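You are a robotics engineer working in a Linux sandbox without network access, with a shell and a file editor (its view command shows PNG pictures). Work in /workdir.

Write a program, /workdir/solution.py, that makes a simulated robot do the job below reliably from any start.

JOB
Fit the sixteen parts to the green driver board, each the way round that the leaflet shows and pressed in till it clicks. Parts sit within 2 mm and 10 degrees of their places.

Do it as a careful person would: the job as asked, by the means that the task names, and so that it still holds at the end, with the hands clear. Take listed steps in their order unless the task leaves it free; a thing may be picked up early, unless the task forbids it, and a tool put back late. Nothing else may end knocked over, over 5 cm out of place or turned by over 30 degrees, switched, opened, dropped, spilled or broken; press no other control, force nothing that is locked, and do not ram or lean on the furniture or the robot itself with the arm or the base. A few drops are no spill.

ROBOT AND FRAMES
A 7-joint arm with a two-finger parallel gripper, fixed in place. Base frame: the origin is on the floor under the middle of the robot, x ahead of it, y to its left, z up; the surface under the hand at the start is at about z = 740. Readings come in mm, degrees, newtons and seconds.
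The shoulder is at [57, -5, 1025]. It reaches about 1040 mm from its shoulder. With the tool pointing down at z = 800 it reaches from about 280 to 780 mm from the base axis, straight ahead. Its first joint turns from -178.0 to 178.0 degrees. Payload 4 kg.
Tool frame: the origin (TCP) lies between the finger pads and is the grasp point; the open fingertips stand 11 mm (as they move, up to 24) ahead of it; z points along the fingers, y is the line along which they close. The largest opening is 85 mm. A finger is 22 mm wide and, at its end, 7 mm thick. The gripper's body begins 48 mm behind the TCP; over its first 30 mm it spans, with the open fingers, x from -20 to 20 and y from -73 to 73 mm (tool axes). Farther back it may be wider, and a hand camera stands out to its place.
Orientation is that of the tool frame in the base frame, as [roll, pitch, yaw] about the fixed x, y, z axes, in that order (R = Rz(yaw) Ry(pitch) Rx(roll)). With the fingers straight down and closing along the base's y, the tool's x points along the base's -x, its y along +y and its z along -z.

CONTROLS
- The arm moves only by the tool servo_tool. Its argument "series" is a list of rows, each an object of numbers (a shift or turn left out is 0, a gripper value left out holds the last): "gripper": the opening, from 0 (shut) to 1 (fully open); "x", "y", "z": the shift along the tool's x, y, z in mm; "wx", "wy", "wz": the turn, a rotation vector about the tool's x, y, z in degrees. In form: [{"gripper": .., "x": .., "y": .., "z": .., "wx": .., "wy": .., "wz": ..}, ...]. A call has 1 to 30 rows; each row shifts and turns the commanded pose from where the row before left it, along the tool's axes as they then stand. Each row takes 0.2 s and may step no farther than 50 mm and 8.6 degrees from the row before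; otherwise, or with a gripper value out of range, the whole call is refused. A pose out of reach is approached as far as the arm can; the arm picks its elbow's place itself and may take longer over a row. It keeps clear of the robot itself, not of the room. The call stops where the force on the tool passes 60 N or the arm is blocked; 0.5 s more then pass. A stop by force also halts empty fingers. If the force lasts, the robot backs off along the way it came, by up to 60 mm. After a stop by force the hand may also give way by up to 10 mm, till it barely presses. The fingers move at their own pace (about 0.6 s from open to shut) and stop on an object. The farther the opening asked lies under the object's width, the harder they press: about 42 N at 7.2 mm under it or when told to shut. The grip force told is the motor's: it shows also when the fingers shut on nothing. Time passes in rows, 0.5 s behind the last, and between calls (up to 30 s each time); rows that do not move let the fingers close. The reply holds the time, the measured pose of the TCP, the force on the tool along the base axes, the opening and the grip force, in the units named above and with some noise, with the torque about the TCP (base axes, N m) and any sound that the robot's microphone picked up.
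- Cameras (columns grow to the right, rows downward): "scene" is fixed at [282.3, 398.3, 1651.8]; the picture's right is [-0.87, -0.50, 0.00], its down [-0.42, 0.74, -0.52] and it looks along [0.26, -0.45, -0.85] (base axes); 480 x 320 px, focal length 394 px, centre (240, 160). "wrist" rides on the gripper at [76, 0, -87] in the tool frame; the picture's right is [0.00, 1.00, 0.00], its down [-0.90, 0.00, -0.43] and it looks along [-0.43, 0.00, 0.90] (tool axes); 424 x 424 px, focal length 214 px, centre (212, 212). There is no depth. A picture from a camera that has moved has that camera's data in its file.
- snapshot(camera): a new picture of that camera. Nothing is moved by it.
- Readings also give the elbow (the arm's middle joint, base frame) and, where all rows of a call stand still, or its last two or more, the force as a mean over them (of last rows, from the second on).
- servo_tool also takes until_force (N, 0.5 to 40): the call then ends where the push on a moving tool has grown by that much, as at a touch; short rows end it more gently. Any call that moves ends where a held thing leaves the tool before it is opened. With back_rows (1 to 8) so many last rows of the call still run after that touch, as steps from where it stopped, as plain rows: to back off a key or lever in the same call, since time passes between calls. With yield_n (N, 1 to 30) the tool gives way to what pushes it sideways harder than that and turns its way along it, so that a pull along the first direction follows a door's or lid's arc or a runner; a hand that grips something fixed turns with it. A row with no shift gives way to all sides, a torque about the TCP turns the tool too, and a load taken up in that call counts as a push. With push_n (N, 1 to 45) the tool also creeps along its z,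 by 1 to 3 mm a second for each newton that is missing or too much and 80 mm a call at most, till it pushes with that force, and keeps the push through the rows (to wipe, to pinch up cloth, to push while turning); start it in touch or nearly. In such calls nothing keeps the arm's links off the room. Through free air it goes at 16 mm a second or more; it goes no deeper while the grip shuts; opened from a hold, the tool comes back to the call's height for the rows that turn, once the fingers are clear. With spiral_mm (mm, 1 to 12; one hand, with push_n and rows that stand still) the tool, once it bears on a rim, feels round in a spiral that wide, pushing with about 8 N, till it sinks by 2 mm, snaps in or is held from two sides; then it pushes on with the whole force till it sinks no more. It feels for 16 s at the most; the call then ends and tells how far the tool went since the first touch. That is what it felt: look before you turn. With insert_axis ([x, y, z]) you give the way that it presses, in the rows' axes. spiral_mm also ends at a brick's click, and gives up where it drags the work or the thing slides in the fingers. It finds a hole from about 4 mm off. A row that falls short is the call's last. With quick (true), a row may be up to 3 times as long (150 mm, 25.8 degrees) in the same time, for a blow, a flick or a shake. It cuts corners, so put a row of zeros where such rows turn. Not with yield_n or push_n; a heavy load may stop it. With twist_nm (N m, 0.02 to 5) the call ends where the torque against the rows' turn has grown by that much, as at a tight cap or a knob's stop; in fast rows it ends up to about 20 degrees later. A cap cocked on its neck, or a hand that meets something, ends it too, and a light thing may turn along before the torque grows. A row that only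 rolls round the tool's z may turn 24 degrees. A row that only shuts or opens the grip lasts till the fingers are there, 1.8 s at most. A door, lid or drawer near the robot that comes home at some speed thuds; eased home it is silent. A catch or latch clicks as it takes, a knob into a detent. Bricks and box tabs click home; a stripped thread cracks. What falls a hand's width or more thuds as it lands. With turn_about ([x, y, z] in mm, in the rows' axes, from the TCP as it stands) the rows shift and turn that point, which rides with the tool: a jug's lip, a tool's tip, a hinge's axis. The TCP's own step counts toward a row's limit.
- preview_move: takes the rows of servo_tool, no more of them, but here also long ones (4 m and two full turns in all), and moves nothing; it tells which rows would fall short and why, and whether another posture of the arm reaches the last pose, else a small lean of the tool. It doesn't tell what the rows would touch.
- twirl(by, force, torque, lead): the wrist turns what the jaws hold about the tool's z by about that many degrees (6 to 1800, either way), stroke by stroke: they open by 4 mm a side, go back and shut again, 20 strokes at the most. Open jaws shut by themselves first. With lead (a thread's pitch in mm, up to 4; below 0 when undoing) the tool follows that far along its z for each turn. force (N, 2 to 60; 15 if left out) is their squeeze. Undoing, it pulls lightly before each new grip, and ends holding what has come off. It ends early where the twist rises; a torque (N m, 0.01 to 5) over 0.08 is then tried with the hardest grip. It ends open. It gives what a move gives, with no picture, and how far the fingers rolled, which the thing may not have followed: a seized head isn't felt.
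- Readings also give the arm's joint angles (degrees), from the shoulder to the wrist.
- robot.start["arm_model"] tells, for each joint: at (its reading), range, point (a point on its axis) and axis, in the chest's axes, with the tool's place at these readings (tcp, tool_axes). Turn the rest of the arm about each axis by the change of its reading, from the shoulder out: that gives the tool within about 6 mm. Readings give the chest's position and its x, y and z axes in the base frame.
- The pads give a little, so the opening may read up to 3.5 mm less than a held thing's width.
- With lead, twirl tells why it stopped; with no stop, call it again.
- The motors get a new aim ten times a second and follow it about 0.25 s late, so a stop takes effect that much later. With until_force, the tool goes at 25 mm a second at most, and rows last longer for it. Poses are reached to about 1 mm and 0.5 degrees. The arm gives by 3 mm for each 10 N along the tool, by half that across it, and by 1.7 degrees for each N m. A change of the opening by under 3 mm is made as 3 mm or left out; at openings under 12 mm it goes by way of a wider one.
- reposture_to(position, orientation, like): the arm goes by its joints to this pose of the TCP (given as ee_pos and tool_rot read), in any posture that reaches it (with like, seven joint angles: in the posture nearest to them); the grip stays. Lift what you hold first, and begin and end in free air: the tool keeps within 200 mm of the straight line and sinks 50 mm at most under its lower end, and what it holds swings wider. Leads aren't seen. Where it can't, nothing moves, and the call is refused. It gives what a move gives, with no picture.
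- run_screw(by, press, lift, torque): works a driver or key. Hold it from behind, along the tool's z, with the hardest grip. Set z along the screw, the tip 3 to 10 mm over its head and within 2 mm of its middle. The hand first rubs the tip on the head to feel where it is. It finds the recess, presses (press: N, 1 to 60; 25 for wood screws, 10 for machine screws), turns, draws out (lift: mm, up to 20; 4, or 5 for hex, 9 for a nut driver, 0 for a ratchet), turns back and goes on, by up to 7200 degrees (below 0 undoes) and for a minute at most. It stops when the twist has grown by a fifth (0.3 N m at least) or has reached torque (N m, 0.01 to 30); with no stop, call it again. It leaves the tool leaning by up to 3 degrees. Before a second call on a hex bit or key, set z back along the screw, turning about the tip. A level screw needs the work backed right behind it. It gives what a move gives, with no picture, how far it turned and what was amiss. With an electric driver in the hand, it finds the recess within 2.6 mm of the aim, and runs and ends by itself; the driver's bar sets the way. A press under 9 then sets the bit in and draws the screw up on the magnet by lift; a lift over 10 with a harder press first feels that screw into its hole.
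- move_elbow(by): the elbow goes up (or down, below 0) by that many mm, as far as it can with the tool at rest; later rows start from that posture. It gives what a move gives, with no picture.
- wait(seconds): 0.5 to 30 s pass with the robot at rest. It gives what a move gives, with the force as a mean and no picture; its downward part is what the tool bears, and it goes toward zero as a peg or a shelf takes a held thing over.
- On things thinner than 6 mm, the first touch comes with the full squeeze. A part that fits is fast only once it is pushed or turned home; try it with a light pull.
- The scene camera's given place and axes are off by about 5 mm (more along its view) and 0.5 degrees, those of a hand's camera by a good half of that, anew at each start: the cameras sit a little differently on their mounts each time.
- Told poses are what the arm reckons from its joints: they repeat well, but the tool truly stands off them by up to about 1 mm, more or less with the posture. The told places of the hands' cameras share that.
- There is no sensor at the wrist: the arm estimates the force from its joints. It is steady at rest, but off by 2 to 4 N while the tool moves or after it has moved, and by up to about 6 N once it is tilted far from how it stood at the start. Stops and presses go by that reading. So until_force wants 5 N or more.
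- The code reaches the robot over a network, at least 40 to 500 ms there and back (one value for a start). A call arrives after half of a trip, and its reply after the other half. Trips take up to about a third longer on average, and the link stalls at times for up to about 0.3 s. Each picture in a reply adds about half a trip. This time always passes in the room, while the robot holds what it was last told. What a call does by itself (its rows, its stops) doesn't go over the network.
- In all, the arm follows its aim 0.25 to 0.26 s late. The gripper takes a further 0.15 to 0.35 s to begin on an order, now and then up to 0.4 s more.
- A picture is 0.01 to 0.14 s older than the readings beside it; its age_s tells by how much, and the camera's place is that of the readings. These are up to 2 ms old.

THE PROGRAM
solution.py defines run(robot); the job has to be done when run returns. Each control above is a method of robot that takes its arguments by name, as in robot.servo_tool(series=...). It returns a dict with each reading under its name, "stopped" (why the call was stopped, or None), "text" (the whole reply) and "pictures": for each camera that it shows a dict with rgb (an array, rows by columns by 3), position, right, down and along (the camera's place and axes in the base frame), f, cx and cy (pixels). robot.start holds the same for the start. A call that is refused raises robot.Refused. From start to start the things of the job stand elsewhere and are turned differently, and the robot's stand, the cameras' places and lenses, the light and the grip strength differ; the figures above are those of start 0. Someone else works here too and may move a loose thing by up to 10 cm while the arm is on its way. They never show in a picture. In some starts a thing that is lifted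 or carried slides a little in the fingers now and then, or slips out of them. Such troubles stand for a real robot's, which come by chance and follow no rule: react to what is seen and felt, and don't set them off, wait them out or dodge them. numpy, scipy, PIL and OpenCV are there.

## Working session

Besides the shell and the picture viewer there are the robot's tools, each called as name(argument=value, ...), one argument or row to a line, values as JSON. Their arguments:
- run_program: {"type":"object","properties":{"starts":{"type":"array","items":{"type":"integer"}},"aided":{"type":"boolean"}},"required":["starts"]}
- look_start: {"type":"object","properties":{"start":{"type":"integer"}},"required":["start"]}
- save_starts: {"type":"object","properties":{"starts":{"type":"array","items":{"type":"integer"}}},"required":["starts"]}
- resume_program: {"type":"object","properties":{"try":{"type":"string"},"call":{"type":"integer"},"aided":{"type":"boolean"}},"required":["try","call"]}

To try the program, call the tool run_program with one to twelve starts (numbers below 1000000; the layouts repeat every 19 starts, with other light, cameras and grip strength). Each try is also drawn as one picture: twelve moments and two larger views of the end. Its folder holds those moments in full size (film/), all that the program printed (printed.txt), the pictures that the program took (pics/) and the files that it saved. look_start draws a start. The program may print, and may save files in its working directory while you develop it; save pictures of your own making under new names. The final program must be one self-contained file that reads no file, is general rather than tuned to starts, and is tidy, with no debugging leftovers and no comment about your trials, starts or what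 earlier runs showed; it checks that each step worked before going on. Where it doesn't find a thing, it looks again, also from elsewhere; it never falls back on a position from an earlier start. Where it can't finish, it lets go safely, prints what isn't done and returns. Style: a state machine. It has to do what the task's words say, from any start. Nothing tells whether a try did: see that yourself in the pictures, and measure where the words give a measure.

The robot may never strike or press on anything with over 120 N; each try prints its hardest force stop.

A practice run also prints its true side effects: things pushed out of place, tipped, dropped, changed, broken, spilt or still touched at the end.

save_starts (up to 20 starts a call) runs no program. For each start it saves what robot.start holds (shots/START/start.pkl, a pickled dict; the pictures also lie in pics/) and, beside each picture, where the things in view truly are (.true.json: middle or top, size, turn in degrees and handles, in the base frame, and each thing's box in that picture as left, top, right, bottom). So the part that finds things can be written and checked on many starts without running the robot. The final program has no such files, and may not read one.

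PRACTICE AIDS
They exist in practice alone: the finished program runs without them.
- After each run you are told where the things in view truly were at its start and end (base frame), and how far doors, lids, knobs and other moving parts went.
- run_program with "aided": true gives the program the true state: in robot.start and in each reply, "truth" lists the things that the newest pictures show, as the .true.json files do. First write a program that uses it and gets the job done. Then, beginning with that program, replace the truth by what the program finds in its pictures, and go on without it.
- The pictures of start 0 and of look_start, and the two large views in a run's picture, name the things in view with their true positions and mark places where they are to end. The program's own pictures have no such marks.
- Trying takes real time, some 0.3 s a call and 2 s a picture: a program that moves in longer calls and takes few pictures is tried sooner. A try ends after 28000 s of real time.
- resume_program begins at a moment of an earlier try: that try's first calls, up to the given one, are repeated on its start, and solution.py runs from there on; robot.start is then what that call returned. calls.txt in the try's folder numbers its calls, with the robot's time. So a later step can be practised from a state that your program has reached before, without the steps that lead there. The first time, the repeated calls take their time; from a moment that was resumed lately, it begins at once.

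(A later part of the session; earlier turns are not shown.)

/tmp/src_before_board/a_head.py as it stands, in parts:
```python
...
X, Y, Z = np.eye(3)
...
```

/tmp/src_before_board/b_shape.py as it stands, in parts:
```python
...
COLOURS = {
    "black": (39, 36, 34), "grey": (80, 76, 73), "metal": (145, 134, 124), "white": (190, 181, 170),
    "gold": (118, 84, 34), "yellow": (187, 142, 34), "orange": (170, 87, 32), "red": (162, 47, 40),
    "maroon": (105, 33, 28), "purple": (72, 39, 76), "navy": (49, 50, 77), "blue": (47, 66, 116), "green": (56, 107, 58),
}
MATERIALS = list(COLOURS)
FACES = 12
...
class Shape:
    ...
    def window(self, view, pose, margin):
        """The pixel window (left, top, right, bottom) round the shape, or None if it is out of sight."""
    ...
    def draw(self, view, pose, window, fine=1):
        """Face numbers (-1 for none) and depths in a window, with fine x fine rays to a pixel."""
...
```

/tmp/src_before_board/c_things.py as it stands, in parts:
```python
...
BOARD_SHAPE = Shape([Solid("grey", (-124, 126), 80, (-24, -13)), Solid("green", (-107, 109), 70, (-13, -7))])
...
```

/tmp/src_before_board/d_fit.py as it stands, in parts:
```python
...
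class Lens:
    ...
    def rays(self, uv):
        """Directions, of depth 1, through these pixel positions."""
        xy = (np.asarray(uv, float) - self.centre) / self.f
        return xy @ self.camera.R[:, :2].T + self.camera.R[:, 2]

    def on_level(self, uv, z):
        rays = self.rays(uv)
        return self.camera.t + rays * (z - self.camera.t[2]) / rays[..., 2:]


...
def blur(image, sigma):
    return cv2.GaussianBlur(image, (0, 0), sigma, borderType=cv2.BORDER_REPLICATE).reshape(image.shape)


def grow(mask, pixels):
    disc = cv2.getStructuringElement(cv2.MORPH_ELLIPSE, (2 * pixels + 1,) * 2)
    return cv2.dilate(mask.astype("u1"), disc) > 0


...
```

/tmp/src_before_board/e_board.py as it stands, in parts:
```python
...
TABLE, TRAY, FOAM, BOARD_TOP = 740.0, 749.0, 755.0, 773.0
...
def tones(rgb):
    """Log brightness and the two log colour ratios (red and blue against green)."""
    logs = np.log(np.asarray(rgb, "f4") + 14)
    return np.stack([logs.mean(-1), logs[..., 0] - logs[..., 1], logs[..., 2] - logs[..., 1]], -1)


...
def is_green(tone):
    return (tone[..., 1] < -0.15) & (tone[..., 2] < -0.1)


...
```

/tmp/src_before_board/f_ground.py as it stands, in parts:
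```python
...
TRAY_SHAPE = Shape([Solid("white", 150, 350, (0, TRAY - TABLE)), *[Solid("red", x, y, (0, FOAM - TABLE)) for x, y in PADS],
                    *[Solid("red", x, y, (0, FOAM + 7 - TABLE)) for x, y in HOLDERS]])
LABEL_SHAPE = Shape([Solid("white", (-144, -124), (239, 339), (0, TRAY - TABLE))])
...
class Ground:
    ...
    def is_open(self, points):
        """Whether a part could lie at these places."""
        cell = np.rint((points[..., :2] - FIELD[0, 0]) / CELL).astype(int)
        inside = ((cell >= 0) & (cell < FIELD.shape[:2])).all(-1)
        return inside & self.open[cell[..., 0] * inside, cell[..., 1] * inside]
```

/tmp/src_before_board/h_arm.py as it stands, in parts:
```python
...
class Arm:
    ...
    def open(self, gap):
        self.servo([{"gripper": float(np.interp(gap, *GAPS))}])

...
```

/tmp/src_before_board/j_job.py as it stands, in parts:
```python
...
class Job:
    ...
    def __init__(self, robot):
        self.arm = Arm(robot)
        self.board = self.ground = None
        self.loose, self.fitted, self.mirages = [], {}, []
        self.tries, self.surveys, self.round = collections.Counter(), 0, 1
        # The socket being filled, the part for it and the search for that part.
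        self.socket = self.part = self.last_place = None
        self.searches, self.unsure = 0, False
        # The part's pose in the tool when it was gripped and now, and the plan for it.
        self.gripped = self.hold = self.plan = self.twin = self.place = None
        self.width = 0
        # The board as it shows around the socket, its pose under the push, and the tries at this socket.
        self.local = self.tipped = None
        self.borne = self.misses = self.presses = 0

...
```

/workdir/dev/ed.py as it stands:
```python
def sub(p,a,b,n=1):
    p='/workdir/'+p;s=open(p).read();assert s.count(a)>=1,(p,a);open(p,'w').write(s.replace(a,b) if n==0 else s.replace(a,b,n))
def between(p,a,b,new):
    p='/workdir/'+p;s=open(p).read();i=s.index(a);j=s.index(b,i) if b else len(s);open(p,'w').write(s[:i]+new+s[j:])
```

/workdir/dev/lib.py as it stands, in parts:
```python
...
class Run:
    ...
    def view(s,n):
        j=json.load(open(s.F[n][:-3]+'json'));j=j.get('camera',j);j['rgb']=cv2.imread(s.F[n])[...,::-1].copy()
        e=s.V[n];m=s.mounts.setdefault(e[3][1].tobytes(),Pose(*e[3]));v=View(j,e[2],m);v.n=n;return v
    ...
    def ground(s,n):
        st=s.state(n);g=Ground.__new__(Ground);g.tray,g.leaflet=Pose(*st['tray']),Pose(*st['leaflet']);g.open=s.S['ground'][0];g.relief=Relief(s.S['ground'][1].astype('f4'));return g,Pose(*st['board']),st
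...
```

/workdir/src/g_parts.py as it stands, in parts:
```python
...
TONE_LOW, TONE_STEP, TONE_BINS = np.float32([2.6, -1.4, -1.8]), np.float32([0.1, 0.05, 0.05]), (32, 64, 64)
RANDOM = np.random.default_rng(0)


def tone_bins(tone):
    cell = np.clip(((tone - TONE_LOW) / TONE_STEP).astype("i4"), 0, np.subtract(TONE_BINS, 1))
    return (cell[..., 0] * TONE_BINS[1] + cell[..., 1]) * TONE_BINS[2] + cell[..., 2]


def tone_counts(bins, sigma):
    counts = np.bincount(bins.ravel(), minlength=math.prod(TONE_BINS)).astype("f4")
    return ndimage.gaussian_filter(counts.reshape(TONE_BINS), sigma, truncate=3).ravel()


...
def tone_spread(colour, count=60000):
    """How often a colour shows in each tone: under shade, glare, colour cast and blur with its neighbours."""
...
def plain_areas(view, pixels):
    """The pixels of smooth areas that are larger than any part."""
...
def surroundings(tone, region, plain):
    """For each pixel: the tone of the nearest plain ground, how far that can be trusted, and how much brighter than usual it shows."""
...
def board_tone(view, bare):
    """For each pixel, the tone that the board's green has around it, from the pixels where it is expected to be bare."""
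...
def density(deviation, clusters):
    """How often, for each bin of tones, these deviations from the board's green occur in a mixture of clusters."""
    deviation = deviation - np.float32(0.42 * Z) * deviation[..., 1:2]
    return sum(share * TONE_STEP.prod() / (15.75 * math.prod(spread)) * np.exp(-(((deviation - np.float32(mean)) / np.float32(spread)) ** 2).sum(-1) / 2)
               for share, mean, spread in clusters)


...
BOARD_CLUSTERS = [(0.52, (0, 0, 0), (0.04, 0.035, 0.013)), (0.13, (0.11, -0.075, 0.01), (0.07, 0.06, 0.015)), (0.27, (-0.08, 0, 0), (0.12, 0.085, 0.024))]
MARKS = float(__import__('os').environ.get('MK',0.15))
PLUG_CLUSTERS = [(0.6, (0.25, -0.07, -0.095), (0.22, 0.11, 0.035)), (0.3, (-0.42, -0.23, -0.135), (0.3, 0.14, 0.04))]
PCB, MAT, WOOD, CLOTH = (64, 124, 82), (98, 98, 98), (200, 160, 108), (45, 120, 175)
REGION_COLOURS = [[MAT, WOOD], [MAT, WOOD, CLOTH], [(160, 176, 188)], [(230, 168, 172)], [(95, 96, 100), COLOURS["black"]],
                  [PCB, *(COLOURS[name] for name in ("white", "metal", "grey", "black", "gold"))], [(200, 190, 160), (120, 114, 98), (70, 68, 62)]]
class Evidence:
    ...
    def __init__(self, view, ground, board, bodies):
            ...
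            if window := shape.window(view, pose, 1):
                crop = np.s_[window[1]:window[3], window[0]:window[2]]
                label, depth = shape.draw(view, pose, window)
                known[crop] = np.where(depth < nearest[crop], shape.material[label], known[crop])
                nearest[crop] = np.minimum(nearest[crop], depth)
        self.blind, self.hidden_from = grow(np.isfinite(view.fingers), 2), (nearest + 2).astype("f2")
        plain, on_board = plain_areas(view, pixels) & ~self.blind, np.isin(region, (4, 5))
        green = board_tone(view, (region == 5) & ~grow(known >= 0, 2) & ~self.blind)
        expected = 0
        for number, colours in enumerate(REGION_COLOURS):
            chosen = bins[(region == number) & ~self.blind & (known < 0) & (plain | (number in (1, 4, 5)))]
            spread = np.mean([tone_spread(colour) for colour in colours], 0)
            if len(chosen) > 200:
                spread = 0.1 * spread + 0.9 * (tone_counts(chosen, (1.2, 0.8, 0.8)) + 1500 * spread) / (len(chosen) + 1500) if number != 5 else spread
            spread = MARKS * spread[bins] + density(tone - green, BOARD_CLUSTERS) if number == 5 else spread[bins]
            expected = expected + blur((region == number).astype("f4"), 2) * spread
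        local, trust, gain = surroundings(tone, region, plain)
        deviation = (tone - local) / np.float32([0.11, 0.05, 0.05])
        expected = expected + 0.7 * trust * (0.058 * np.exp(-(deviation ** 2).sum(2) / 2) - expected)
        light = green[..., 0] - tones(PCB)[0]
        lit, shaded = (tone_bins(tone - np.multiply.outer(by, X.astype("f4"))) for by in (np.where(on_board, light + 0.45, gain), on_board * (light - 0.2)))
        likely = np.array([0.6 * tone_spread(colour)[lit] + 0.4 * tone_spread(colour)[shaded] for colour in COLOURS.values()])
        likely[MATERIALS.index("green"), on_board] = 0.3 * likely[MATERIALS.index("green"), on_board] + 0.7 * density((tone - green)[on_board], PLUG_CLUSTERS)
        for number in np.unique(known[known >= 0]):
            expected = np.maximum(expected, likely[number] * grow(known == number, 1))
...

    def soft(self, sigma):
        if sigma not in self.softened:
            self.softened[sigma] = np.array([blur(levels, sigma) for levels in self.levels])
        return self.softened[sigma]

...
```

View /workdir/pics/a.png

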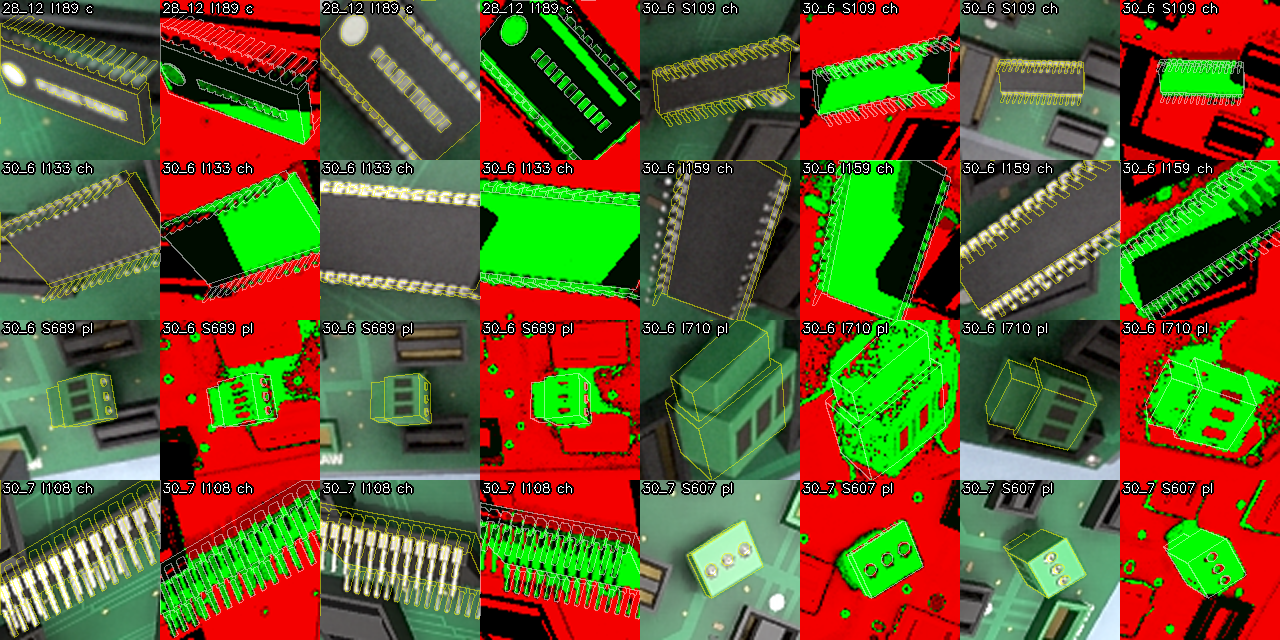

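```bash
cd /workdir && python3 - <<'E'
exec(open('dev/ed.py').read())
p='src/g_parts.py'
sub(p,"""MARKS = float(__import__('os').environ.get('MK',0.15))
""","")
between(p,"        expected = 0\n        for number, colours in enumerate(REGION_COLOURS):","        local, trust, gain = surroundings","""        expected = 0
        for number, colours in enumerate(REGION_COLOURS):
            spread = np.mean([tone_spread(colour) for colour in colours], 0)
            chosen = bins[(region == number) & ~self.blind & (known < 0) & (plain | (number in (ROOM, BASE)))]
            if len(chosen) > 200 and number != TOP:
                spread = 0.1 * spread + 0.9 * (tone_counts(chosen, (1.2, 0.8, 0.8)) + 1500 * spread) / (len(chosen) + 1500)
            spread = 0.15 * spread[bins] + density(tone - green, BOARD_CLUSTERS) if number == TOP else spread[bins]
            expected = expected + blur((region == number).astype("f4"), 2) * spread
""")
E
sed -n 36,125p src/g_parts.py; cat dev/ed.py
```

```text
    areas = np.bincount(labels.ravel(), ((depth / view.f) ** 2).ravel())
    return grow((labels > 0) & (areas > 1800)[labels], 1)


def surroundings(tone, region, plain):
    """For each pixel: the tone of the nearest plain ground, how far that can be trusted, and how much brighter than usual it shows."""
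    core = ~grow(~plain, 3) & np.isin(region, (0, 2, 3))
    if not core.any():
        return tone, 0, 0
    distance, nearest = ndimage.distance_transform_edt(~core, return_indices=True)
    local = (blur(tone * core[..., None], 4) / (blur(core.astype("f4"), 4)[..., None] + 1e-6))[tuple(nearest)]
    trust = np.clip(2 - distance / 30, 0, 1).astype("f4") * (region == region[tuple(nearest)])
    usual = np.where((region == 0) & (local[..., 1] - local[..., 2] > 0.36), tones(WOOD)[0], tones([colours[0] for colours in REGION_COLOURS])[region, 0])
    return local, trust, trust * np.clip(local[..., 0] - usual, -0.5, 0.7)


def board_tone(view, bare):
    """For each pixel, the tone that the board's green has around it, from the pixels where it is expected to be bare."""
    size = int(35 * view.f / max(view.camera.t[2] - BOARD_TOP, 70)) | 1
    bare = (bare & is_green(tones(blur(view.rgb, 0.8)) - (0, 0.08, 0.06)))[..., None].astype("f4")
    sums = np.dstack([view.rgb * bare, bare])
    sums = cv2.blur(sums, (size, size)) + 0.01 * cv2.blur(sums, (3 * size, 3 * size)) + np.float32([*PCB, 1]) * 1e-4
    return tones(cv2.medianBlur(np.where(bare, view.rgb, sums[..., :3] / sums[..., 3:]).clip(0, 255).astype("u1"), size))


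def density(deviation, clusters):
    """How often, for each bin of tones, these deviations from the board's green occur in a mixture of clusters."""
    deviation = deviation - np.float32(0.42 * Z) * deviation[..., 1:2]
    return sum(share * TONE_STEP.prod() / (15.75 * math.prod(spread)) * np.exp(-(((deviation - np.float32(mean)) / np.float32(spread)) ** 2).sum(-1) / 2)
               for share, mean, spread in clusters)


# Clusters of deviations in brightness, paleness and hue: the bare board with its tracks and shadows, and a plug's top and sides.
BOARD_CLUSTERS = [(0.52, (0, 0, 0), (0.04, 0.035, 0.013)), (0.13, (0.11, -0.075, 0.01), (0.07, 0.06, 0.015)), (0.27, (-0.08, 0, 0), (0.12, 0.085, 0.024))]
PLUG_CLUSTERS = [(0.6, (0.25, -0.07, -0.095), (0.22, 0.11, 0.035)), (0.3, (-0.42, -0.23, -0.135), (0.3, 0.14, 0.04))]
PCB, MAT, WOOD, CLOTH = (64, 124, 82), (98, 98, 98), (200, 160, 108), (45, 120, 175)
REGION_COLOURS = [[MAT, WOOD], [MAT, WOOD, CLOTH], [(160, 176, 188)], [(230, 168, 172)], [(95, 96, 100), COLOURS["black"]],
                  [PCB, *(COLOURS[name] for name in ("white", "metal", "grey", "black", "gold"))], [(200, 190, 160), (120, 114, 98), (70, 68, 62)]]


class Evidence:
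    """For each pixel of a view and each material, the log odds that it shows that material rather than what should be there.

    The ground falls into regions: open table, the rest of the room, tray, foam, the board's base, its green top and the label.
    The odds are kept as levels of one byte.
    """

    ZERO, SCALE = 128, 50

    def __init__(self, view, ground, board, bodies):
        self.view, whole = view, (0, 0, *view.size)
        tone = tones(view.rgb)
        bins = tone_bins(tone)
        pixels = np.dstack(np.meshgrid(*(np.arange(n) + 0.5 for n in view.size)))
        region = np.where(ground.is_open(view.on_level(pixels, TABLE + 5)) & (view.rays(pixels)[..., 2] < 0), 0, 1)
        for shape, pose, numbers in ((TRAY_SHAPE, ground.tray, (2, 3)), (LABEL_SHAPE, ground.tray, (6, 6)), (BOARD_SHAPE, board, (4, 5))):
            label = shape.draw(view, pose, whole)[0]
            region = np.where(label < 0, region, np.where(label < FACES, *numbers))
        known, nearest = np.full(bins.shape, -1), np.full(bins.shape, np.inf, "f4")
        for shape, pose in bodies:
            if window := shape.window(view, pose, 1):
                crop = np.s_[window[1]:window[3], window[0]:window[2]]
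                label, depth = shape.draw(view, pose, window)
                known[crop] = np.where(depth < nearest[crop], shape.material[label], known[crop])
                nearest[crop] = np.minimum(nearest[crop], depth)
        self.blind, self.hidden_from = grow(np.isfinite(view.fingers), 2), (nearest + 2).astype("f2")
        plain, on_board = plain_areas(view, pixels) & ~self.blind, np.isin(region, (4, 5))
        green = board_tone(view, (region == 5) & ~grow(known >= 0, 2) & ~self.blind)
        expected = 0
        for number, colours in enumerate(REGION_COLOURS):
            spread = np.mean([tone_spread(colour) for colour in colours], 0)
            chosen = bins[(region == number) & ~self.blind & (known < 0) & (plain | (number in (ROOM, BASE)))]
            if len(chosen) > 200 and number != TOP:
                spread = 0.1 * spread + 0.9 * (tone_counts(chosen, (1.2, 0.8, 0.8)) + 1500 * spread) / (len(chosen) + 1500)
            spread = 0.15 * spread[bins] + density(tone - green, BOARD_CLUSTERS) if number == TOP else spread[bins]
            expected = expected + blur((region == number).astype("f4"), 2) * spread
        local, trust, gain = surroundings(tone, region, plain)
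        deviation = (tone - local) / np.float32([0.11, 0.05, 0.05])
        expected = expected + 0.7 * trust * (0.058 * np.exp(-(deviation ** 2).sum(2) / 2) - expected)
        light = green[..., 0] - tones(PCB)[0]
        lit, shaded = (tone_bins(tone - np.multiply.outer(by, X.astype("f4"))) for by in (np.where(on_board, light + 0.45, gain), on_board * (light - 0.2)))
        likely = np.array([0.6 * tone_spread(colour)[lit] + 0.4 * tone_spread(colour)[shaded] for colour in COLOURS.values()])
        likely[MATERIALS.index("green"), on_board] = 0.3 * likely[MATERIALS.index("green"), on_board] + 0.7 * density((tone - green)[on_board], PLUG_CLUSTERS)
        for number in np.unique(known[known >= 0]):
            expected = np.maximum(expected, likely[number] * grow(known == number, 1))
        anything = likely.mean(0) + 1e-9
        odds = np.log((0.87 * likely + (0.03 * anything + 0.1 * expected)) / (0.9 * expected + 0.1 * anything))
        likely[MATERIALS.index("green")] = 0
        odds[:, on_board] = np.maximum(odds[:, on_board], np.minimum(np.log(likely[:, on_board] / 5e-5 + 0.01), 0))
        odds = np.minimum(odds, np.where(plain & ~on_board, np.float32(0), np.float32(2.3)))
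def sub(p,a,b,n=1):
    p='/workdir/'+p;s=open(p).read();assert s.count(a)>=1,(p,a);open(p,'w').write(s.replace(a,b) if n==0 else s.replace(a,b,n))
def between(p,a,b,new):
    p='/workdir/'+p;s=open(p).read();i=s.index(a);j=s.index(b,i) if b else len(s);open(p,'w').write(s[:i]+new+s[j:])
```

```bash
cd /workdir && python3 - <<'E'
exec(open('dev/ed.py').read())
p='src/g_parts.py'
between(p,"def board_tone(view, bare):","    def soft(self, sigma):",'''def board_tone(view, bare):
    """For each pixel, the tone that the board's green has around it, from the pixels where it is expected to be bare."""
    size = int(35 * view.f / max(view.camera.t[2] - BOARD_TOP, 70)) | 1
    bare = (bare & is_green(tones(blur(view.rgb, 0.8)) - (0, 0.08, 0.06)))[..., None].astype("f4")
    sums = np.dstack([view.rgb * bare, bare])
    sums = cv2.blur(sums, (size, size)) + 0.01 * cv2.blur(sums, (3 * size, 3 * size)) + np.float32([*PCB, 1]) * 1e-4
    return tones(cv2.medianBlur(np.where(bare, view.rgb, sums[..., :3] / sums[..., 3:]).clip(0, 255).astype("u1"), size))


def density(deviation, clusters):
    """How often, for each bin of tones, these deviations from the board's green occur in a mixture of clusters."""
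    deviation = deviation - np.float32(0.42 * Z) * deviation[..., 1:2]
    return sum(share * TONE_STEP.prod() / (15.75 * math.prod(spread)) * np.exp(-(((deviation - np.float32(mean)) / np.float32(spread)) ** 2).sum(-1) / 2)
               for share, mean, spread in clusters)


class Evidence:
    """For each pixel of a view and each material, the log odds that it shows that material rather than what should be there.

    The odds are kept as levels of one byte.
    """

    ZERO, SCALE = 128, 50

    def __init__(self, view, ground, board, bodies):
        self.view, whole = view, (0, 0, *view.size)
        tone = tones(view.rgb)
        bins = tone_bins(tone)
        pixels = np.dstack(np.meshgrid(*(np.arange(n) + 0.5 for n in view.size)))
        region = np.where(ground.is_open(view.on_level(pixels, TABLE + 5)) & (view.rays(pixels)[..., 2] < 0), ON_TABLE, IN_ROOM)
        for shape, pose, numbers in ((TRAY_SHAPE, ground.tray, (ON_TRAY, ON_FOAM)), (LABEL_SHAPE, ground.tray, (ON_LABEL, ON_LABEL)),
                                     (BOARD_SHAPE, board, (ON_BASE, ON_PCB))):
            label = shape.draw(view, pose, whole)[0]
            region = np.where(label < 0, region, np.where(label < FACES, *numbers))
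        known, nearest = np.full(bins.shape, -1), np.full(bins.shape, np.inf, "f4")
        for shape, pose in bodies:
            if window := shape.window(view, pose, 1):
                crop = np.s_[window[1]:window[3], window[0]:window[2]]
                label, depth = shape.draw(view, pose, window)
                known[crop] = np.where(depth < nearest[crop], shape.material[label], known[crop])
                nearest[crop] = np.minimum(nearest[crop], depth)
        self.blind, self.hidden_from = grow(np.isfinite(view.fingers), 2), (nearest + 2).astype("f2")
        plain, on_board = plain_areas(view, pixels) & ~self.blind, np.isin(region, (ON_BASE, ON_PCB))
        pcb = board_tone(view, (region == ON_PCB) & ~grow(known >= 0, 2) & ~self.blind)

        expected = 0
        for number, colours in enumerate(REGION_COLOURS):
            spread = np.mean([tone_spread(colour) for colour in colours], 0)
            chosen = bins[(region == number) & ~self.blind & (known < 0) & (plain | (number in (IN_ROOM, ON_BASE)))]
            if len(chosen) > 200 and number != ON_PCB:
                spread = 0.1 * spread + 0.9 * (tone_counts(chosen, (1.2, 0.8, 0.8)) + 1500 * spread) / (len(chosen) + 1500)
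            spread = 0.15 * spread[bins] + density(tone - pcb, PCB_CLUSTERS) if number == ON_PCB else spread[bins]
            expected = expected + blur((region == number).astype("f4"), 2) * spread
        local, trust, gain = surroundings(tone, region, plain)
        deviation = (tone - local) / np.float32([0.11, 0.05, 0.05])
        expected = expected + 0.7 * trust * (0.058 * np.exp(-(deviation ** 2).sum(2) / 2) - expected)

        light, green = pcb[..., 0] - tones(PCB)[0], MATERIALS.index("green")
        lit, shaded = (tone_bins(tone - np.multiply.outer(by, X.astype("f4"))) for by in (np.where(on_board, light + 0.45, gain), on_board * (light - 0.2)))
        likely = np.array([0.6 * tone_spread(colour)[lit] + 0.4 * tone_spread(colour)[shaded] for colour in COLOURS.values()])
        likely[green, on_board] = 0.3 * likely[green, on_board] + 0.7 * density((tone - pcb)[on_board], PLUG_CLUSTERS)
        for number in np.unique(known[known >= 0]):
            expected = np.maximum(expected, likely[number] * grow(known == number, 1))
        anything = likely.mean(0) + 1e-9
        odds = np.log((0.87 * likely + (0.03 * anything + 0.1 * expected)) / (0.9 * expected + 0.1 * anything))

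        # A colour that the board's sockets and base share with a part does not speak against that part.
        likely[green] = 0
        odds[:, on_board] = np.maximum(odds[:, on_board], np.minimum(np.log(likely[:, on_board] / 5e-5 + 0.01), 0))
        odds = np.minimum(odds, np.where(plain & ~on_board, np.float32(0), np.float32(2.3)))
        odds[:, self.blind] = 0
        odds[:, [0, -1]] = odds[:, :, [0, -1]] = 0
        self.levels, self.softened = (odds * self.SCALE + (self.ZERO + 0.5)).astype("u1"), {}

''')
sub(p,"""RANDOM = np.random.default_rng(0)
""","""RANDOM = np.random.default_rng(0)

# The regions that a view falls into, and the colours that each can have.
ON_TABLE, IN_ROOM, ON_TRAY, ON_FOAM, ON_BASE, ON_PCB, ON_LABEL = range(7)
PCB, MAT, WOOD, CLOTH = (64, 124, 82), (98, 98, 98), (200, 160, 108), (45, 120, 175)
REGION_COLOURS = [[MAT, WOOD], [MAT, WOOD, CLOTH], [(160, 176, 188)], [(230, 168, 172)], [(95, 96, 100), COLOURS["black"]],
                  [PCB, *(COLOURS[name] for name in ("white", "metal", "grey", "black", "gold"))], [(200, 190, 160), (120, 114, 98), (70, 68, 62)]]
# Clusters of deviations from the board's green in brightness, paleness and hue: its tracks and shadows, and a plug's top and sides.
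PCB_CLUSTERS = [(0.52, (0, 0, 0), (0.04, 0.035, 0.013)), (0.13, (0.11, -0.075, 0.01), (0.07, 0.06, 0.015)), (0.27, (-0.08, 0, 0), (0.12, 0.085, 0.024))]
PLUG_CLUSTERS = [(0.6, (0.25, -0.07, -0.095), (0.22, 0.11, 0.035)), (0.3, (-0.42, -0.23, -0.135), (0.3, 0.14, 0.04))]
""")
sub(p,"np.isin(region, (0, 2, 3))","np.isin(region, (ON_TABLE, ON_TRAY, ON_FOAM))")
sub(p,"""    usual = np.where((region == 0) & (local[..., 1] - local[..., 2] > 0.36), tones(WOOD)[0], tones([colours[0] for colours in REGION_COLOURS])[region, 0])
""","""    wooden = (region == ON_TABLE) & (local[..., 1] - local[..., 2] > 0.36)
    usual = np.where(wooden, tones(WOOD)[0], tones([colours[0] for colours in REGION_COLOURS])[region, 0])
""")
p='src/j_job.py'
sub(p,"""            self.last_place = None
        elif self.searches < 8:""","""            self.last_place = None
        elif self.searches < 8:""")
E
python3 dev/s8.py | tail -1; head -c 1500 dev/s2.py; echo; head -c 1200 dev/p9.py; echo; head -c 600 dev/p2.py; echo; head -c 1500 dev/p3.py
```

```text
48 spot 46 ok 42 ok&real 42
exec(open('dev/lib.py').read())
# fitted parts treated as unknown: are they spotted and located on the board?
def one(dd):
    R=Run(dd[5:]);out=[];keys=sorted(k for k in R.S if k!='ground');VV=[]
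    for n in keys:
        if n in R.V and R.F[n] and not R.get('hand',n) and R.get('local',n): VV.append((n,R.view(n),R.S[n]))
    G,B,st=R.ground(keys[-1])
    for i in (0,1,2,3,4,8,9,10,12):
        s=SOCKETS[i];kind=s.kind
        if len(sys.argv)>1 and kind not in sys.argv[1:]: continue
        vs=[(np.linalg.norm(v.camera.t-Pose(*S['board'])@s.mouth.t),n,v,S) for n,v,S in VV if i in S['fitted'] and s in sockets_in_view(v,Pose(*S['board']))]
        vs=sorted(vs,key=lambda x:x[0])[:3]
        if len(vs)<3: continue
        def bod(S): b=Pose(*S['board']);return [(k.shape,b@k.mouth) for k in SOCKETS]+[(SHAPES[SOCKETS[j].kind],b@Pose(*p)) for j,p in S['fitted'].items() if j!=i]
        E=[Evidence(v,G,Pose(*S['board']),bod(S)) for _,n,v,S in vs];S=vs[0][3];B=Pose(*S['board']);bodies=bod(max(vs,key=lambda x:x[1])[3])
        rel=G.relief.with_bodies([(BOARD_SHAPE,B)]+[b for b in bodies if b[0] is not s.shape]);true=B@Pose(*S['fitted'][i]);mid=true@SHAPES[kind].middle
        f=spot_parts(E,{kind:1},G,rel,lambda p:(np.abs((B.inv()@p.middle)[:2])<(140,100)).all())
        d=np.linalg.norm(f[0].middle-mid) if f else -1
        r=locate(kind,E,f[0].pose if 0<d<20 else Pose(turn(RANDOM.normal(size=3)*90),mid+RANDOM.normal(size=3)*3)@Pose(t=-SHAPES[kind].middle),rel,bodies);b=r[0]
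     
from lib import *
import collections
def f(s):
    D,b,vs,G,socks,rel,close=world(s);t0=time.process_time();want=collections.Counter(k.kind for k in SOCKETS);found=[]
    for rnd in range(3):
        E=[Evidence(v,G,b,socks+[(x.shape,x.pose) for x in found]) for v in vs];new=spot_parts(E,want,G,rel,lambda p:not any(map(p.overlaps,found)));found+=new;want-=collections.Counter(x.kind for x in new)
        if not want or not new:break
    T=[(KIND[n],np.array(P)) for n,P in close];msg=[];st=[];ims=[]
    for k,P in T:
        d=min([np.linalg.norm((x.middle-P)[:2]) for x in found if x.kind==k]+[999])
        if d>17: msg.append('MISS %s %s'%(k,P));ims+=[text(overlay(e.view,SHAPES[k],Pose(t=P-SHAPES[k].middle),half=30,scale=3,col=(0,0,0)),'%d miss %s'%(s,k)) for e in showing(E,P,2)]
    for x in found:
        d=min([np.linalg.norm((x.middle-P)[:2]) for k,P in T if x.kind==k]+[999]);r=x.support/skin(x.kind)[2].mean();so=x.stands_out()
        if d>17: msg.append('FALSE %s %s %.2f so%.2f'%(x.kind,x.middle.round(),r,so));ims+=[text(overlay(e.view,x.shape,x.pose,half=30,scale=3),'%d false %s'%(s,x.kind)) for e in showing(E,x.middle,2)]
        else: st.append((x.kind,d,r,so))
    print(s,
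from lib import *
def f(s):
    D,b,vs,G,socks,rel,close=world(s);out=[];rng=np.random.default_rng(s)
    for (name,P),views in close.items():
        k=KIND[name]
        if len(sys.argv)>1 and k not in sys.argv[1:]:continue
        P=np.array(P);T=([t for t in D['truth'] if t['name']==name and np.allclose(t['centre'],P)]+[None])[0];t0=time.process_time()
        E=[Evidence(v,G,b,socks) for v in views];t1=time.process_time()
        c=search(k,E,P+rng.normal(0,3,3),rel);t2=time.process_time()
        res=[(x.rating,x.support,x.misfit,pk(x.pose)) for x in locate(k,E,Pose(c[0][0],c[1][0]-c[0][
from lib import *
R=pickle.load(open('dev/p2.pkl','rb'));bad=[];import collections;st=collections.defaultdict(list)
for r in R:
    k=r['k'];q=Pose(*r['res'][0][3]);T=r['T'];tilt=angle_between(q.R[:,2],Z);e=q@SHAPES[k].middle-r['P']
    dt=tilt-T['tilt'] if T else 0;dy=0
    if T and T['tilt']<30:
        per=180 if k=='relay' else 360;dy=(math.degrees(math.atan2(q.R[1,0],q.R[0,0]))-T['yaw']+per/2)%per-per/2
    sym=lambda a,b:min(a.angle_to(b),a.angle_to(b@Pose(turn(180*Z))) if k=='relay' or 'fuse' in k else 999)
    alt=max([x[0] for x in r['res'][1:] if sym(q,Pose(*x[3]))>20]+[0])
    if (T and np.linalg.norm(e)>3.5) or abs(dt)>5 or abs(dy)>6: bad.append(r);print(r['s'],k,e,'tilt',round(tilt),T and T['tilt'],round(dy),[np.round(x[:3],2).tolist() for x in r['res']])
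    elif T: st[k].append((*e,dt,dy,r['res'][0][0],r['res'][0][0]-r['res'][0][1],r['res'][0][2],(r['res'][0][0]-alt)/r['res'][0][0]))
for k,v in st.items(): v=np.array(v);print(k[:6],len(v),'sd',v[:,:5].std(0),'z',v[:,2].mean().round(1),'score',np.percentile(v[:,5],[0,50]).round(),'gain',v[:,6].mean().round(),'mis',np.percentile(v[:,7],[50,100]),'margin',np.percentile(v[:,8],[0,10,50]))
if bad: sheet([text(cv2.resize(i,(150,150)),'%d %s'%(r['s'],r['k'])) for r in bad[:24] for i in (r['ims']*3)[:3]],9,'a')
```

```bash
cd /workdir && (time python3 dev/p9.py) 2>&1 | tail -40; (python3 dev/p2.py; python3 dev/p3.py) 2>&1 | tail -30
```

```text
20 0 4.7
19 0 4.7
22 0 2.8
21 0 3.2
24 0 3.0
23 0 3.4 FALSE plug [715. 226. 766.] 1.40 so1.00
25 0 3.3
26 0 3.5
27 0 3.3
28 0 3.3 MISS driver [516. 462. 759.] FALSE driver [799. 542. 751.] 0.52 so0.93 FALSE driver [ 579. -225.  738.] 0.37 so0.44
29 0 3.3
30 0 3.4
31 0 3.3
32 1 5.2
33 0 2.8
34 0 3.4
35 1 5.2 MISS yellow fuse [ 529.65 -230.03  753.  ] FALSE yellow fuse [ 548. -272.  752.] 2.60 so0.80
36 0 3.1
37 0 3.3
controller [1.38 3.03] [1.38 1.57 1.9 ] [0.93 0.94 0.98]
chip [1.37 4.87] [0.82 1.63 2.06] [0.83 0.87 0.96]
capacitor [1.67 8.26] [1.06 1.35 1.64] [0.7  0.91 0.96]
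power module [1.19 3.03] [1.33 1.51 1.72] [0.94 0.97 0.99]
driver [1.02 7.02] [0.35 0.77 1.12] [0.87 0.94 0.98]
plug [1.3  6.66] [1.16 1.34 1.64] [0.49 0.94 0.98]
relay [1.42 6.45] [0.11 1.26 1.7 ] [0.54 0.95 0.99]
yellow fuse [ 5.07 13.66] [1.75 2.23 2.6 ] [0.86 0.92 0.98]
red fuse [1.42 4.4 ] [1.32 1.93 2.48] [0.79 0.88 0.95]

real	0m46.162s
user	1m26.396s
sys	0m0.927s
[0.44 0.07 0.36]
19 power module [49.15 22.96  0.02] tilt 0 0 -1 [[1478.68, 1509.52, 0.19], [562.29, 734.76, 0.47], [-120.83, 129.09, 0.76]]
21 driver [-37.89   8.37  -1.28] tilt 94 0 -42 [[-247.88, -169.81, 0.42], [-252.33, -165.56, 0.42], [-255.23, -167.3, 0.53]]
24 power module [-2.37 -0.72 -4.18] tilt 2 0 0 [[1060.55, 1388.36, 0.4], [423.87, 649.75, 0.56], [14.62, 328.19, 0.84]]
24 chip [-1.26 -1.49 -3.51] tilt 2 0 0 [[873.4, 957.0, 0.24], [730.06, 943.15, 0.43], [603.58, 859.23, 0.63]]
25 power module [4.93 8.51 9.2 ] tilt 114 0 -29 [[-971.17, -941.83, 0.14], [-1003.74, -968.27, 0.17], [-1009.06, -918.43, 0.23]]
28 chip [-0.93 -0.34 -4.95] tilt 1 0 0 [[940.42, 1109.83, 0.28], [831.01, 1084.21, 0.44], [637.59, 934.05, 0.67]]
30 capacitor [-1.77 -5.64 -0.53] tilt 89 90 0 [[696.18, 656.63, 0.13], [685.79, 653.84, 0.13], [636.02, 614.74, 0.14]]
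30 plug [-4.64  2.38 -3.6 ] tilt 160 0 21 [[-537.12, -597.88, 0.04], [-546.37, -624.87, 0.03], [-576.42, -618.01, 0.06]]
32 plug [ -2.47 -21.63   6.91] tilt 89 0 85 [[938.56, 857.18, 0.11], [742.69, 797.63, 0.23]]
red fu 19 sd [0.68 0.56 0.62 1.28 0.  ] z 0.4 score [465. 657.] gain 19.0 mis [0.14 0.26] margin [0.16 0.21 0.31]
relay 38 sd [0.7  0.55 0.74 0.68 0.42] z -0.4 score [1251. 1518.] gain 32.0 mis [0.15 0.26] margin [0.26 0.33 0.85]
capaci 18 sd [0.66 0.64 0.5  0.56 0.  ] z 0.0 score [524. 721.] gain 8.0 mis [0.16 0.24] margin [0.01 0.02 0.1 ]
contro 19 sd [0.53 0.63 0.58 0.66 0.29] z -0.2 score [ 867. 1187.] gain -130.0 mis [0.27 0.45] margin [0.34 0.45 0.52]
driver 74 sd [0.53 0.6  0.72 0.77 0.69] z 0.2 score [185. 402.] gain -39.0 mis [0.25 0.46] margin [0.01 0.54 0.9 ]
plug 73 sd [0.53 0.67 0.67 0.78 0.68] z 0.2 score [550. 689.] gain 39.0 mis [0.12 0.28] margin [0.01 0.08 0.17]
chip 17 sd [0.65 0.75 0.83 1.78 0.41] z 0.2 score [622. 911.] gain -58.0 mis [0.24 0.48] margin [0.   0.06 0.18]
power  16 sd [0.59 0.49 0.6  0.92 0.34] z -0.2 score [1044. 1299.] gain -101.0 mis [0.24 0.44] margin [0.52 0.52 0.56]
yellow 2 sd [0.4  0.34 0.69 2.06 0.  ] z -0.8 score [518. 532.] gain -44.0 mis [0.24 0.29] margin [0.23 0.23 0.27]
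```

```bash
cd /workdir && cp src/g_parts.py /tmp/g_new.py && cp /tmp/src_before_board/g_parts.py src/g_parts.py && python3 dev/p9.py 2>&1 | grep -E "MISS|FALSE"; cp /tmp/g_new.py src/g_parts.py; python3 dev/p9.py 2>&1 | grep -E "MISS|FALSE"
```

```text
23 0 3.0 FALSE plug [716. 228. 763.] 1.31 so0.97
28 1 4.6 MISS driver [516. 462. 759.] FALSE driver [800. 545. 750.] 0.44 so0.83
23 0 3.7 FALSE plug [715. 226. 766.] 1.40 so1.00
28 0 3.3 MISS driver [516. 462. 759.] FALSE driver [799. 542. 751.] 0.52 so0.93 FALSE driver [ 579. -225.  738.] 0.37 so0.44
35 1 5.7 MISS yellow fuse [ 529.65 -230.03  753.  ] FALSE yellow fuse [ 548. -272.  752.] 2.60 so0.80
```

View /workdir/pics/a.png

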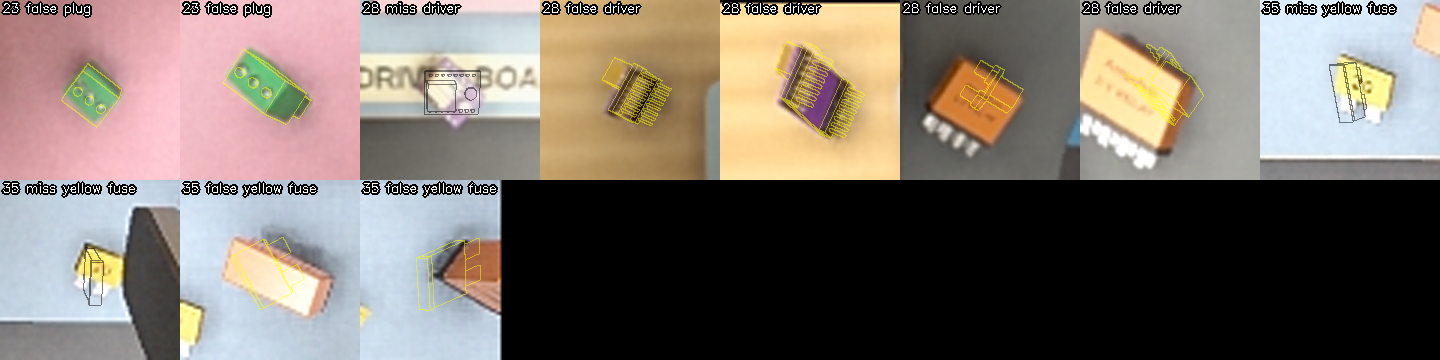

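```bash
cd /workdir && cat dev/brief.sh; dev/brief.sh 030_start6 330 620 | cut -c1-260 | head -70; cat dev/trace.py
```

```text
#!/bin/bash
# brief.sh run_start [from to]: one line per state
awk -v a=${2:-0} -v b=${3:-99999} '/^#/{n=substr($1,2)+0} n>=a&&n<=b' /workdir/runs/$1/x.txt | sed 's/  */ /g; s/\[ /[/g; s/ \]/]/g' | python3 -c "
import sys,re
out='';last=None
for l in sys.stdin:
    l=l.strip()
    m=re.match(r'#(\d+) t\d+ (\w+) ?(.*)',l)
    if m:
        if last: out+=' '+last;last=None
        if m[2] in('INSPECT','SEEK'): out+='\n#%s %s %s'%(m[1],m[2][:4],re.sub(r'[(\',)]','',m[3]))
        elif m[2] not in('CHOOSE','WEIGH','RELEASE','ALIGN','CARRY'): out+=' '+m[2][:5]
    elif l.startswith('study'): last=re.sub(r' sup\d+| so.*|study [a-z ]+','',l)
    elif re.match('grasp|rough|dragging|spotted|INJ',l): out+=' <'+re.sub(r' s[25]\.\d|array|grasp ','',l)[:70]+'>'
    elif 'left the tool' in l: out+=' DROP'
    elif 'bear' in l:
        m=re.search(r'bear (\d+).*(depth \S+/|height )(\S+)',l)
        if m[1] not in('3','7') or 'pop' in l or 'snap' in l: out+=' '+m[3]+('*' if 'snap' in l else '')+('POP' if 'pop' in l else '')
    elif re.search('snap|pop|thud|crack|REFUSED|Trace|OUT OF',l): out+=' !'+l[-25:]
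print(out)"

#336 INSP driver 4 4 [532. 313.4 761.8] tilt21 mis0.45 lead0.97 DRAG <dragging [55.9 252.5 -9.7] ('-0.8 gap0 tilt+0', ([-12.7, 12.7, 0.3]))>
#358 INSP driver 4 4 [514.2 311.2 759.9] tilt94 mis0.44 lead0.61 PICK <9.0 w15.1 tilt+42> INSER 5.1 3.3 3.3 3.4 INSER 4.4 3.4 3.4 3.9 VERIF PRESS 5.9 VERIF 3 [485.3 13.2 780.7] tilt94 mis0.49 lead0.65
#435 INSP driver 4 <spotted [('driver', [858, 287, 748])]> 6 [485.3 12.9 780.5] tilt94 mis0.46 lead0.49 PICK <9.5 w15.1 tilt-42> RESUR
#494 INSP driver 4 2 [838.5 263.5 736.9] tilt69 sup-187 mis0.11 lead0.01
#502 INSP driver 4 3 [842.4 204.3 747.9] tilt132 mis0.23 lead0.32 PICK <None> <rough 9.9 w30.0 tilt-19> PUT_A
#529 INSP driver 4 3 [415.7 337.7 747.7] tilt131 mis0.23 lead0.25 PICK <28.8 w15.1 tilt-10> STAGE
#561 INSP driver 4 5 [379.2 384.1 750.9] tilt179 mis0.23 lead0.13 PICK <20.7 w15.1 tilt+45> STAGE
#598 INSP driver 4 3 [417.2 322.8 751.] tilt93 mis0.44 lead0.48 PICK <9.4 w15.1 tilt-33>


# ======== development trace
import pickle, time, traceback, sys
LOG=open('x.txt','w');np.set_printoptions(precision=1,suppress=True,linewidth=200)
def say(*a): print(*a,file=LOG,flush=True)
class Spy:
    def __init__(s,r): s.r,s.start,s.Refused,s.n,s.pics=r,r.start,r.Refused,globals().get('CALL0',0),0
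    def __getattr__(s,name):
        def f(**k):
            try: o=getattr(s.r,name)(**k)
            except s.Refused as e: say('    REFUSED',name,str(e)[:90]);raise
            s.n+=1
            if name=='snapshot':
                s.pics+=1;s.truth=o.get('truth')
                if o.get('heard'): say('    #%d snap heard'%s.n,o['heard'])
                return o
            if name=='preview_move': s.text=o['text'];return o
            st=(o['stopped'] or '').replace('; the commanded pose is now the measured one','').replace('the force on the tool changed by as much as was asked','TOUCH').split('; the comm')[0]
            if (st or o.get('heard') or name=='reposture_to') and 'push_n' not in k or k.get('push_n') and any(f.name=='drag' for f in traceback.extract_stack(limit=6)): say('    #%d'%s.n,name[:5],{a:b for a,b in k.items() if a in('push_n','spiral_mm')} or '',np.array(o['ee_pos']),'F',np.array(o['force']),'gap',o['finger_gap'],st,o.get('heard') or '')
            s.last=o;return o
        return f
EV=[]
def P(p): return (p.R,p.t)
def wrap(owner,name,after):
    f=owner[name] if isinstance(owner,dict) else getattr(owner,name)
    def g(*a,**k):
        r=f(*a,**k);after(r,*a,**k);return r
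    owner.__setitem__(name,g) if isinstance(owner,dict) else setattr(owner,name,g)
G=globals()
def tl(R): return '%+d'%(angle_between(R[:,2],-Z)*np.sign(R[2,0]+1e-6))
def _look(v,arm): v.n=arm.robot.n;v.force=arm.reply['force'];EV.append(('view',v.n,arm.gap,P(arm.mount),arm.robot.truth,v.told.t))
wrap(Arm,'look',_look)
def _study(r,job,part,views):
    if r: b=r[0];say('   study',part.kind,len(views),b.middle,'tilt%d'%angle_between(b.pose.R[:,2],Z),'sup%d mis%.2f lead%.2f so%.2f'%(b.support,b.misfit,lead(r),b.stands_out()));EV.append(('study',[v.n for v in views],b.kind,P(b.pose)))
wrap(Job,'study',_study)
def _inhand(h,kind,view,hold,others,jarred):
    m=SHAPES[kind].middle
    say('   #%d hand'%view.n,h@m-hold@m,turn_of(h.R@hold.R.T),'gap',view.gap);EV.append(('hand',view.n,kind,P(view.tool@h),P(hold)))
wrap(G,'in_hand',_inhand)
def _fb(r,views,board,softs,*a,**k):
    if views: EV.append(('board',[v.n for v in views],P(r[0]),P(board),r[2]))
    say('   board',len(views),r[0].t-board.t,turn_of(r[0].R@board.R.T),'mis%.2f'%r[2])
wrap(G,'fit_board',_fb)
def _ab(r,views,board,socket,*a):
    EV.append(('local',[v.n for v in views],P(r[0]),P(board),r[1]))
    say('      local',r[0]@socket.mouth.t-board@socket.mouth.t,turn_of(r[0].R@board.R.T),'n%d mis%.2f'%(len(r[1]),np.median(r[1] or [0])))
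wrap(G,'adjust_board',_ab)
def _obs(r,job):
    if not r: t=job.arm.measured();o=job.offset(t@job.hold,job.local);say('      offset',o.t,turn_of(o.R));EV.append(('offset',job.arm.robot.n,job.socket.kind,P(o),job.misses,P(job.local@Pose(job.twin,job.socket.mouth.t)),P(t)))
wrap(Job,'observe',_obs)
def _bear(r,job,force,*a):
    arm=job.arm;tip='tip%.1f'%job.tipped.angle_to(job.local) if job.tipped is not job.local else ''
    if job.hold: o=job.offset(arm.measured()@job.hold,job.tipped);d=(o.t[:2],'depth %.1f/%.1f'%(-o.t[2],-job.offset(arm.measured()@job.gripped,job.tipped).t[2]),turn_of(o.R))
    else: d=('height %.1f'%sys._getframe(2).f_locals['height'](),)
    say('    #%d bear'%arm.robot.n,force,*d,'F',job.tipped.R.T@arm.reply['force'],'g%.1f'%arm.gap,tip,arm.reply.get('heard') or '',(arm.reply['stopped'] or '')[:40])
wrap(Job,'bear',_bear)
wrap(Plan,'first_grasp',lambda r,pl,pose,*a:say('   grasp',r and ('%.1f w%.1f s%.1f tilt%s'%(r[0],r[2],r[3],tl((pose@r[1]).R)))))
wrap(G,'rough_grasp',lambda r,part,*a:say('   rough',r and ('%.1f w%.1f tilt%s'%(r[0],r[2],tl((part.pose@r[1]).R)))))
wrap(Plan,'staging',lambda r,pl,hold,*a:say('   staging %.1f'%r[0],r[1] and (r[1].t,'down',-r[1].R[2],tl((r[1]@hold.inv()).R))))
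wrap(G,'spot_parts',lambda r,*a:r and say('   spotted',[(p.kind[:6],p.middle.round().astype(int).tolist()) for p in r]))
wrap(Arm,'can_follow',lambda r,arm,poses:r or say('   cannot',arm.aim.t,tl(arm.aim.R),np.array(arm.reply['joint angles']),'->',poses[-1].t,tl(poses[-1].R),arm.robot.text[17:90]))
_S=Sighting.__init__
def _sight(s,*a):
    _S(s,*a);who=sys._getframe(1).f_code.co_name
    if who in('pick','verify'):
        j=sys._getframe(1).f_locals['self'];EV.append((who,[v.n for v in s.views],s.kind,P(s.pose)))
        say('   #%d seen'%s.views[-1].n,*((s.middle-j.part.middle,) if who=='pick' else (j.offset(s.pose,j.board).t,turn_of(j.offset(s.pose,j.board).R))),'sup%d mis%.2f'%(s.support,s.misfit))
Sighting.__init__=_sight
def light(p): return p and (p.kind,P(p.pose),p.support,p.misfit)
def run(robot):
    spy=Spy(robot);job=Job(spy);state=job.survey;t0=time.time();STATES={}
    if G.get('PROFILE'): import cProfile;prof=cProfile.Profile(time.process_time);prof.enable()
    if 'RESTORE' in G: state=RESTORE(job)
    try:
        while state:
            if state.__name__=='choose':
                STATES[spy.n]=dict(board=P(job.board),mount=P(job.arm.mount),aim=P(job.arm.aim),loose=[light(p) for p in job.loose],fitted={SOCKETS.index(s):P(p) for s,p in job.fitted.items()},
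                    tray=P(job.ground.tray),leaflet=P(job.ground.leaflet));STATES['ground']=(job.ground.open,job.ground.relief.heights.astype('i2'))
            say('#%d t%d %s'%(spy.n,job.arm.reply['t'],state.__name__.upper()),(job.socket.kind,SOCKETS.index(job.socket)) if state.__name__ in('inspect','seek') else '')
            state=state()
            if 'HOOK' in G: state=HOOK(job,state)
            if time.time()-t0>G.get('BUDGET',3000) and state and state.__name__ in('choose','inspect','seek','survey'): say('OUT OF TIME');state=job.leave
            pickle.dump((EV,STATES),open('ev.pkl','wb'))
    except Exception: say(traceback.format_exc());print(traceback.format_exc()[-600:])
    if G.get('PROFILE'): prof.disable();prof.dump_stats('prof.out')
    import resource;print('MB',resource.getrusage(0).ru_maxrss//1024,end=' ')
    print('fitted',len(job.fitted),'calls',spy.n,'pics',spy.pics,'real %d cpu %d sim %d'%(time.time()-t0,time.process_time(),job.arm.reply['t']),'fails',{SOCKETS.index(k[1]):v for k,v in job.tries.items() if isinstance(k,tuple) and k[0]=='failures' and v})
wrap(G,'dragging',lambda r,part,board,*a:say('   dragging',board.inv()@part.middle,r and ('%.1f gap%d tilt%s'%(r[0],r[2],tl(r[1].R)),board.R.T@r[3])))
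_open=Arm.open
def _o(arm,gap):
    _open(arm,gap)
    if sys._getframe(1).f_code.co_name=='grip': say('      grip ask%.1f gap%.1f f%.1f'%(gap,arm.gap,arm.reply['grasp_force']))
Arm.open=_o
_grip=Arm.grip
def _g(arm,width):
    L=sys._getframe(1).f_locals;t=arm.measured();ob=L['obstacles']
    say('      at grip: planned gap %.1f now %.1f sunk %.1f/%.1f'%(L['gap'],ob.exact.clearance(t@hand_points(round(arm.gap,1),0)[0]),L['sunk'],L['self'].bedding().clearance(L['seen'].pose@L['part'].shape.tips)))
    _grip(arm,width)
Arm.grip=_g
```

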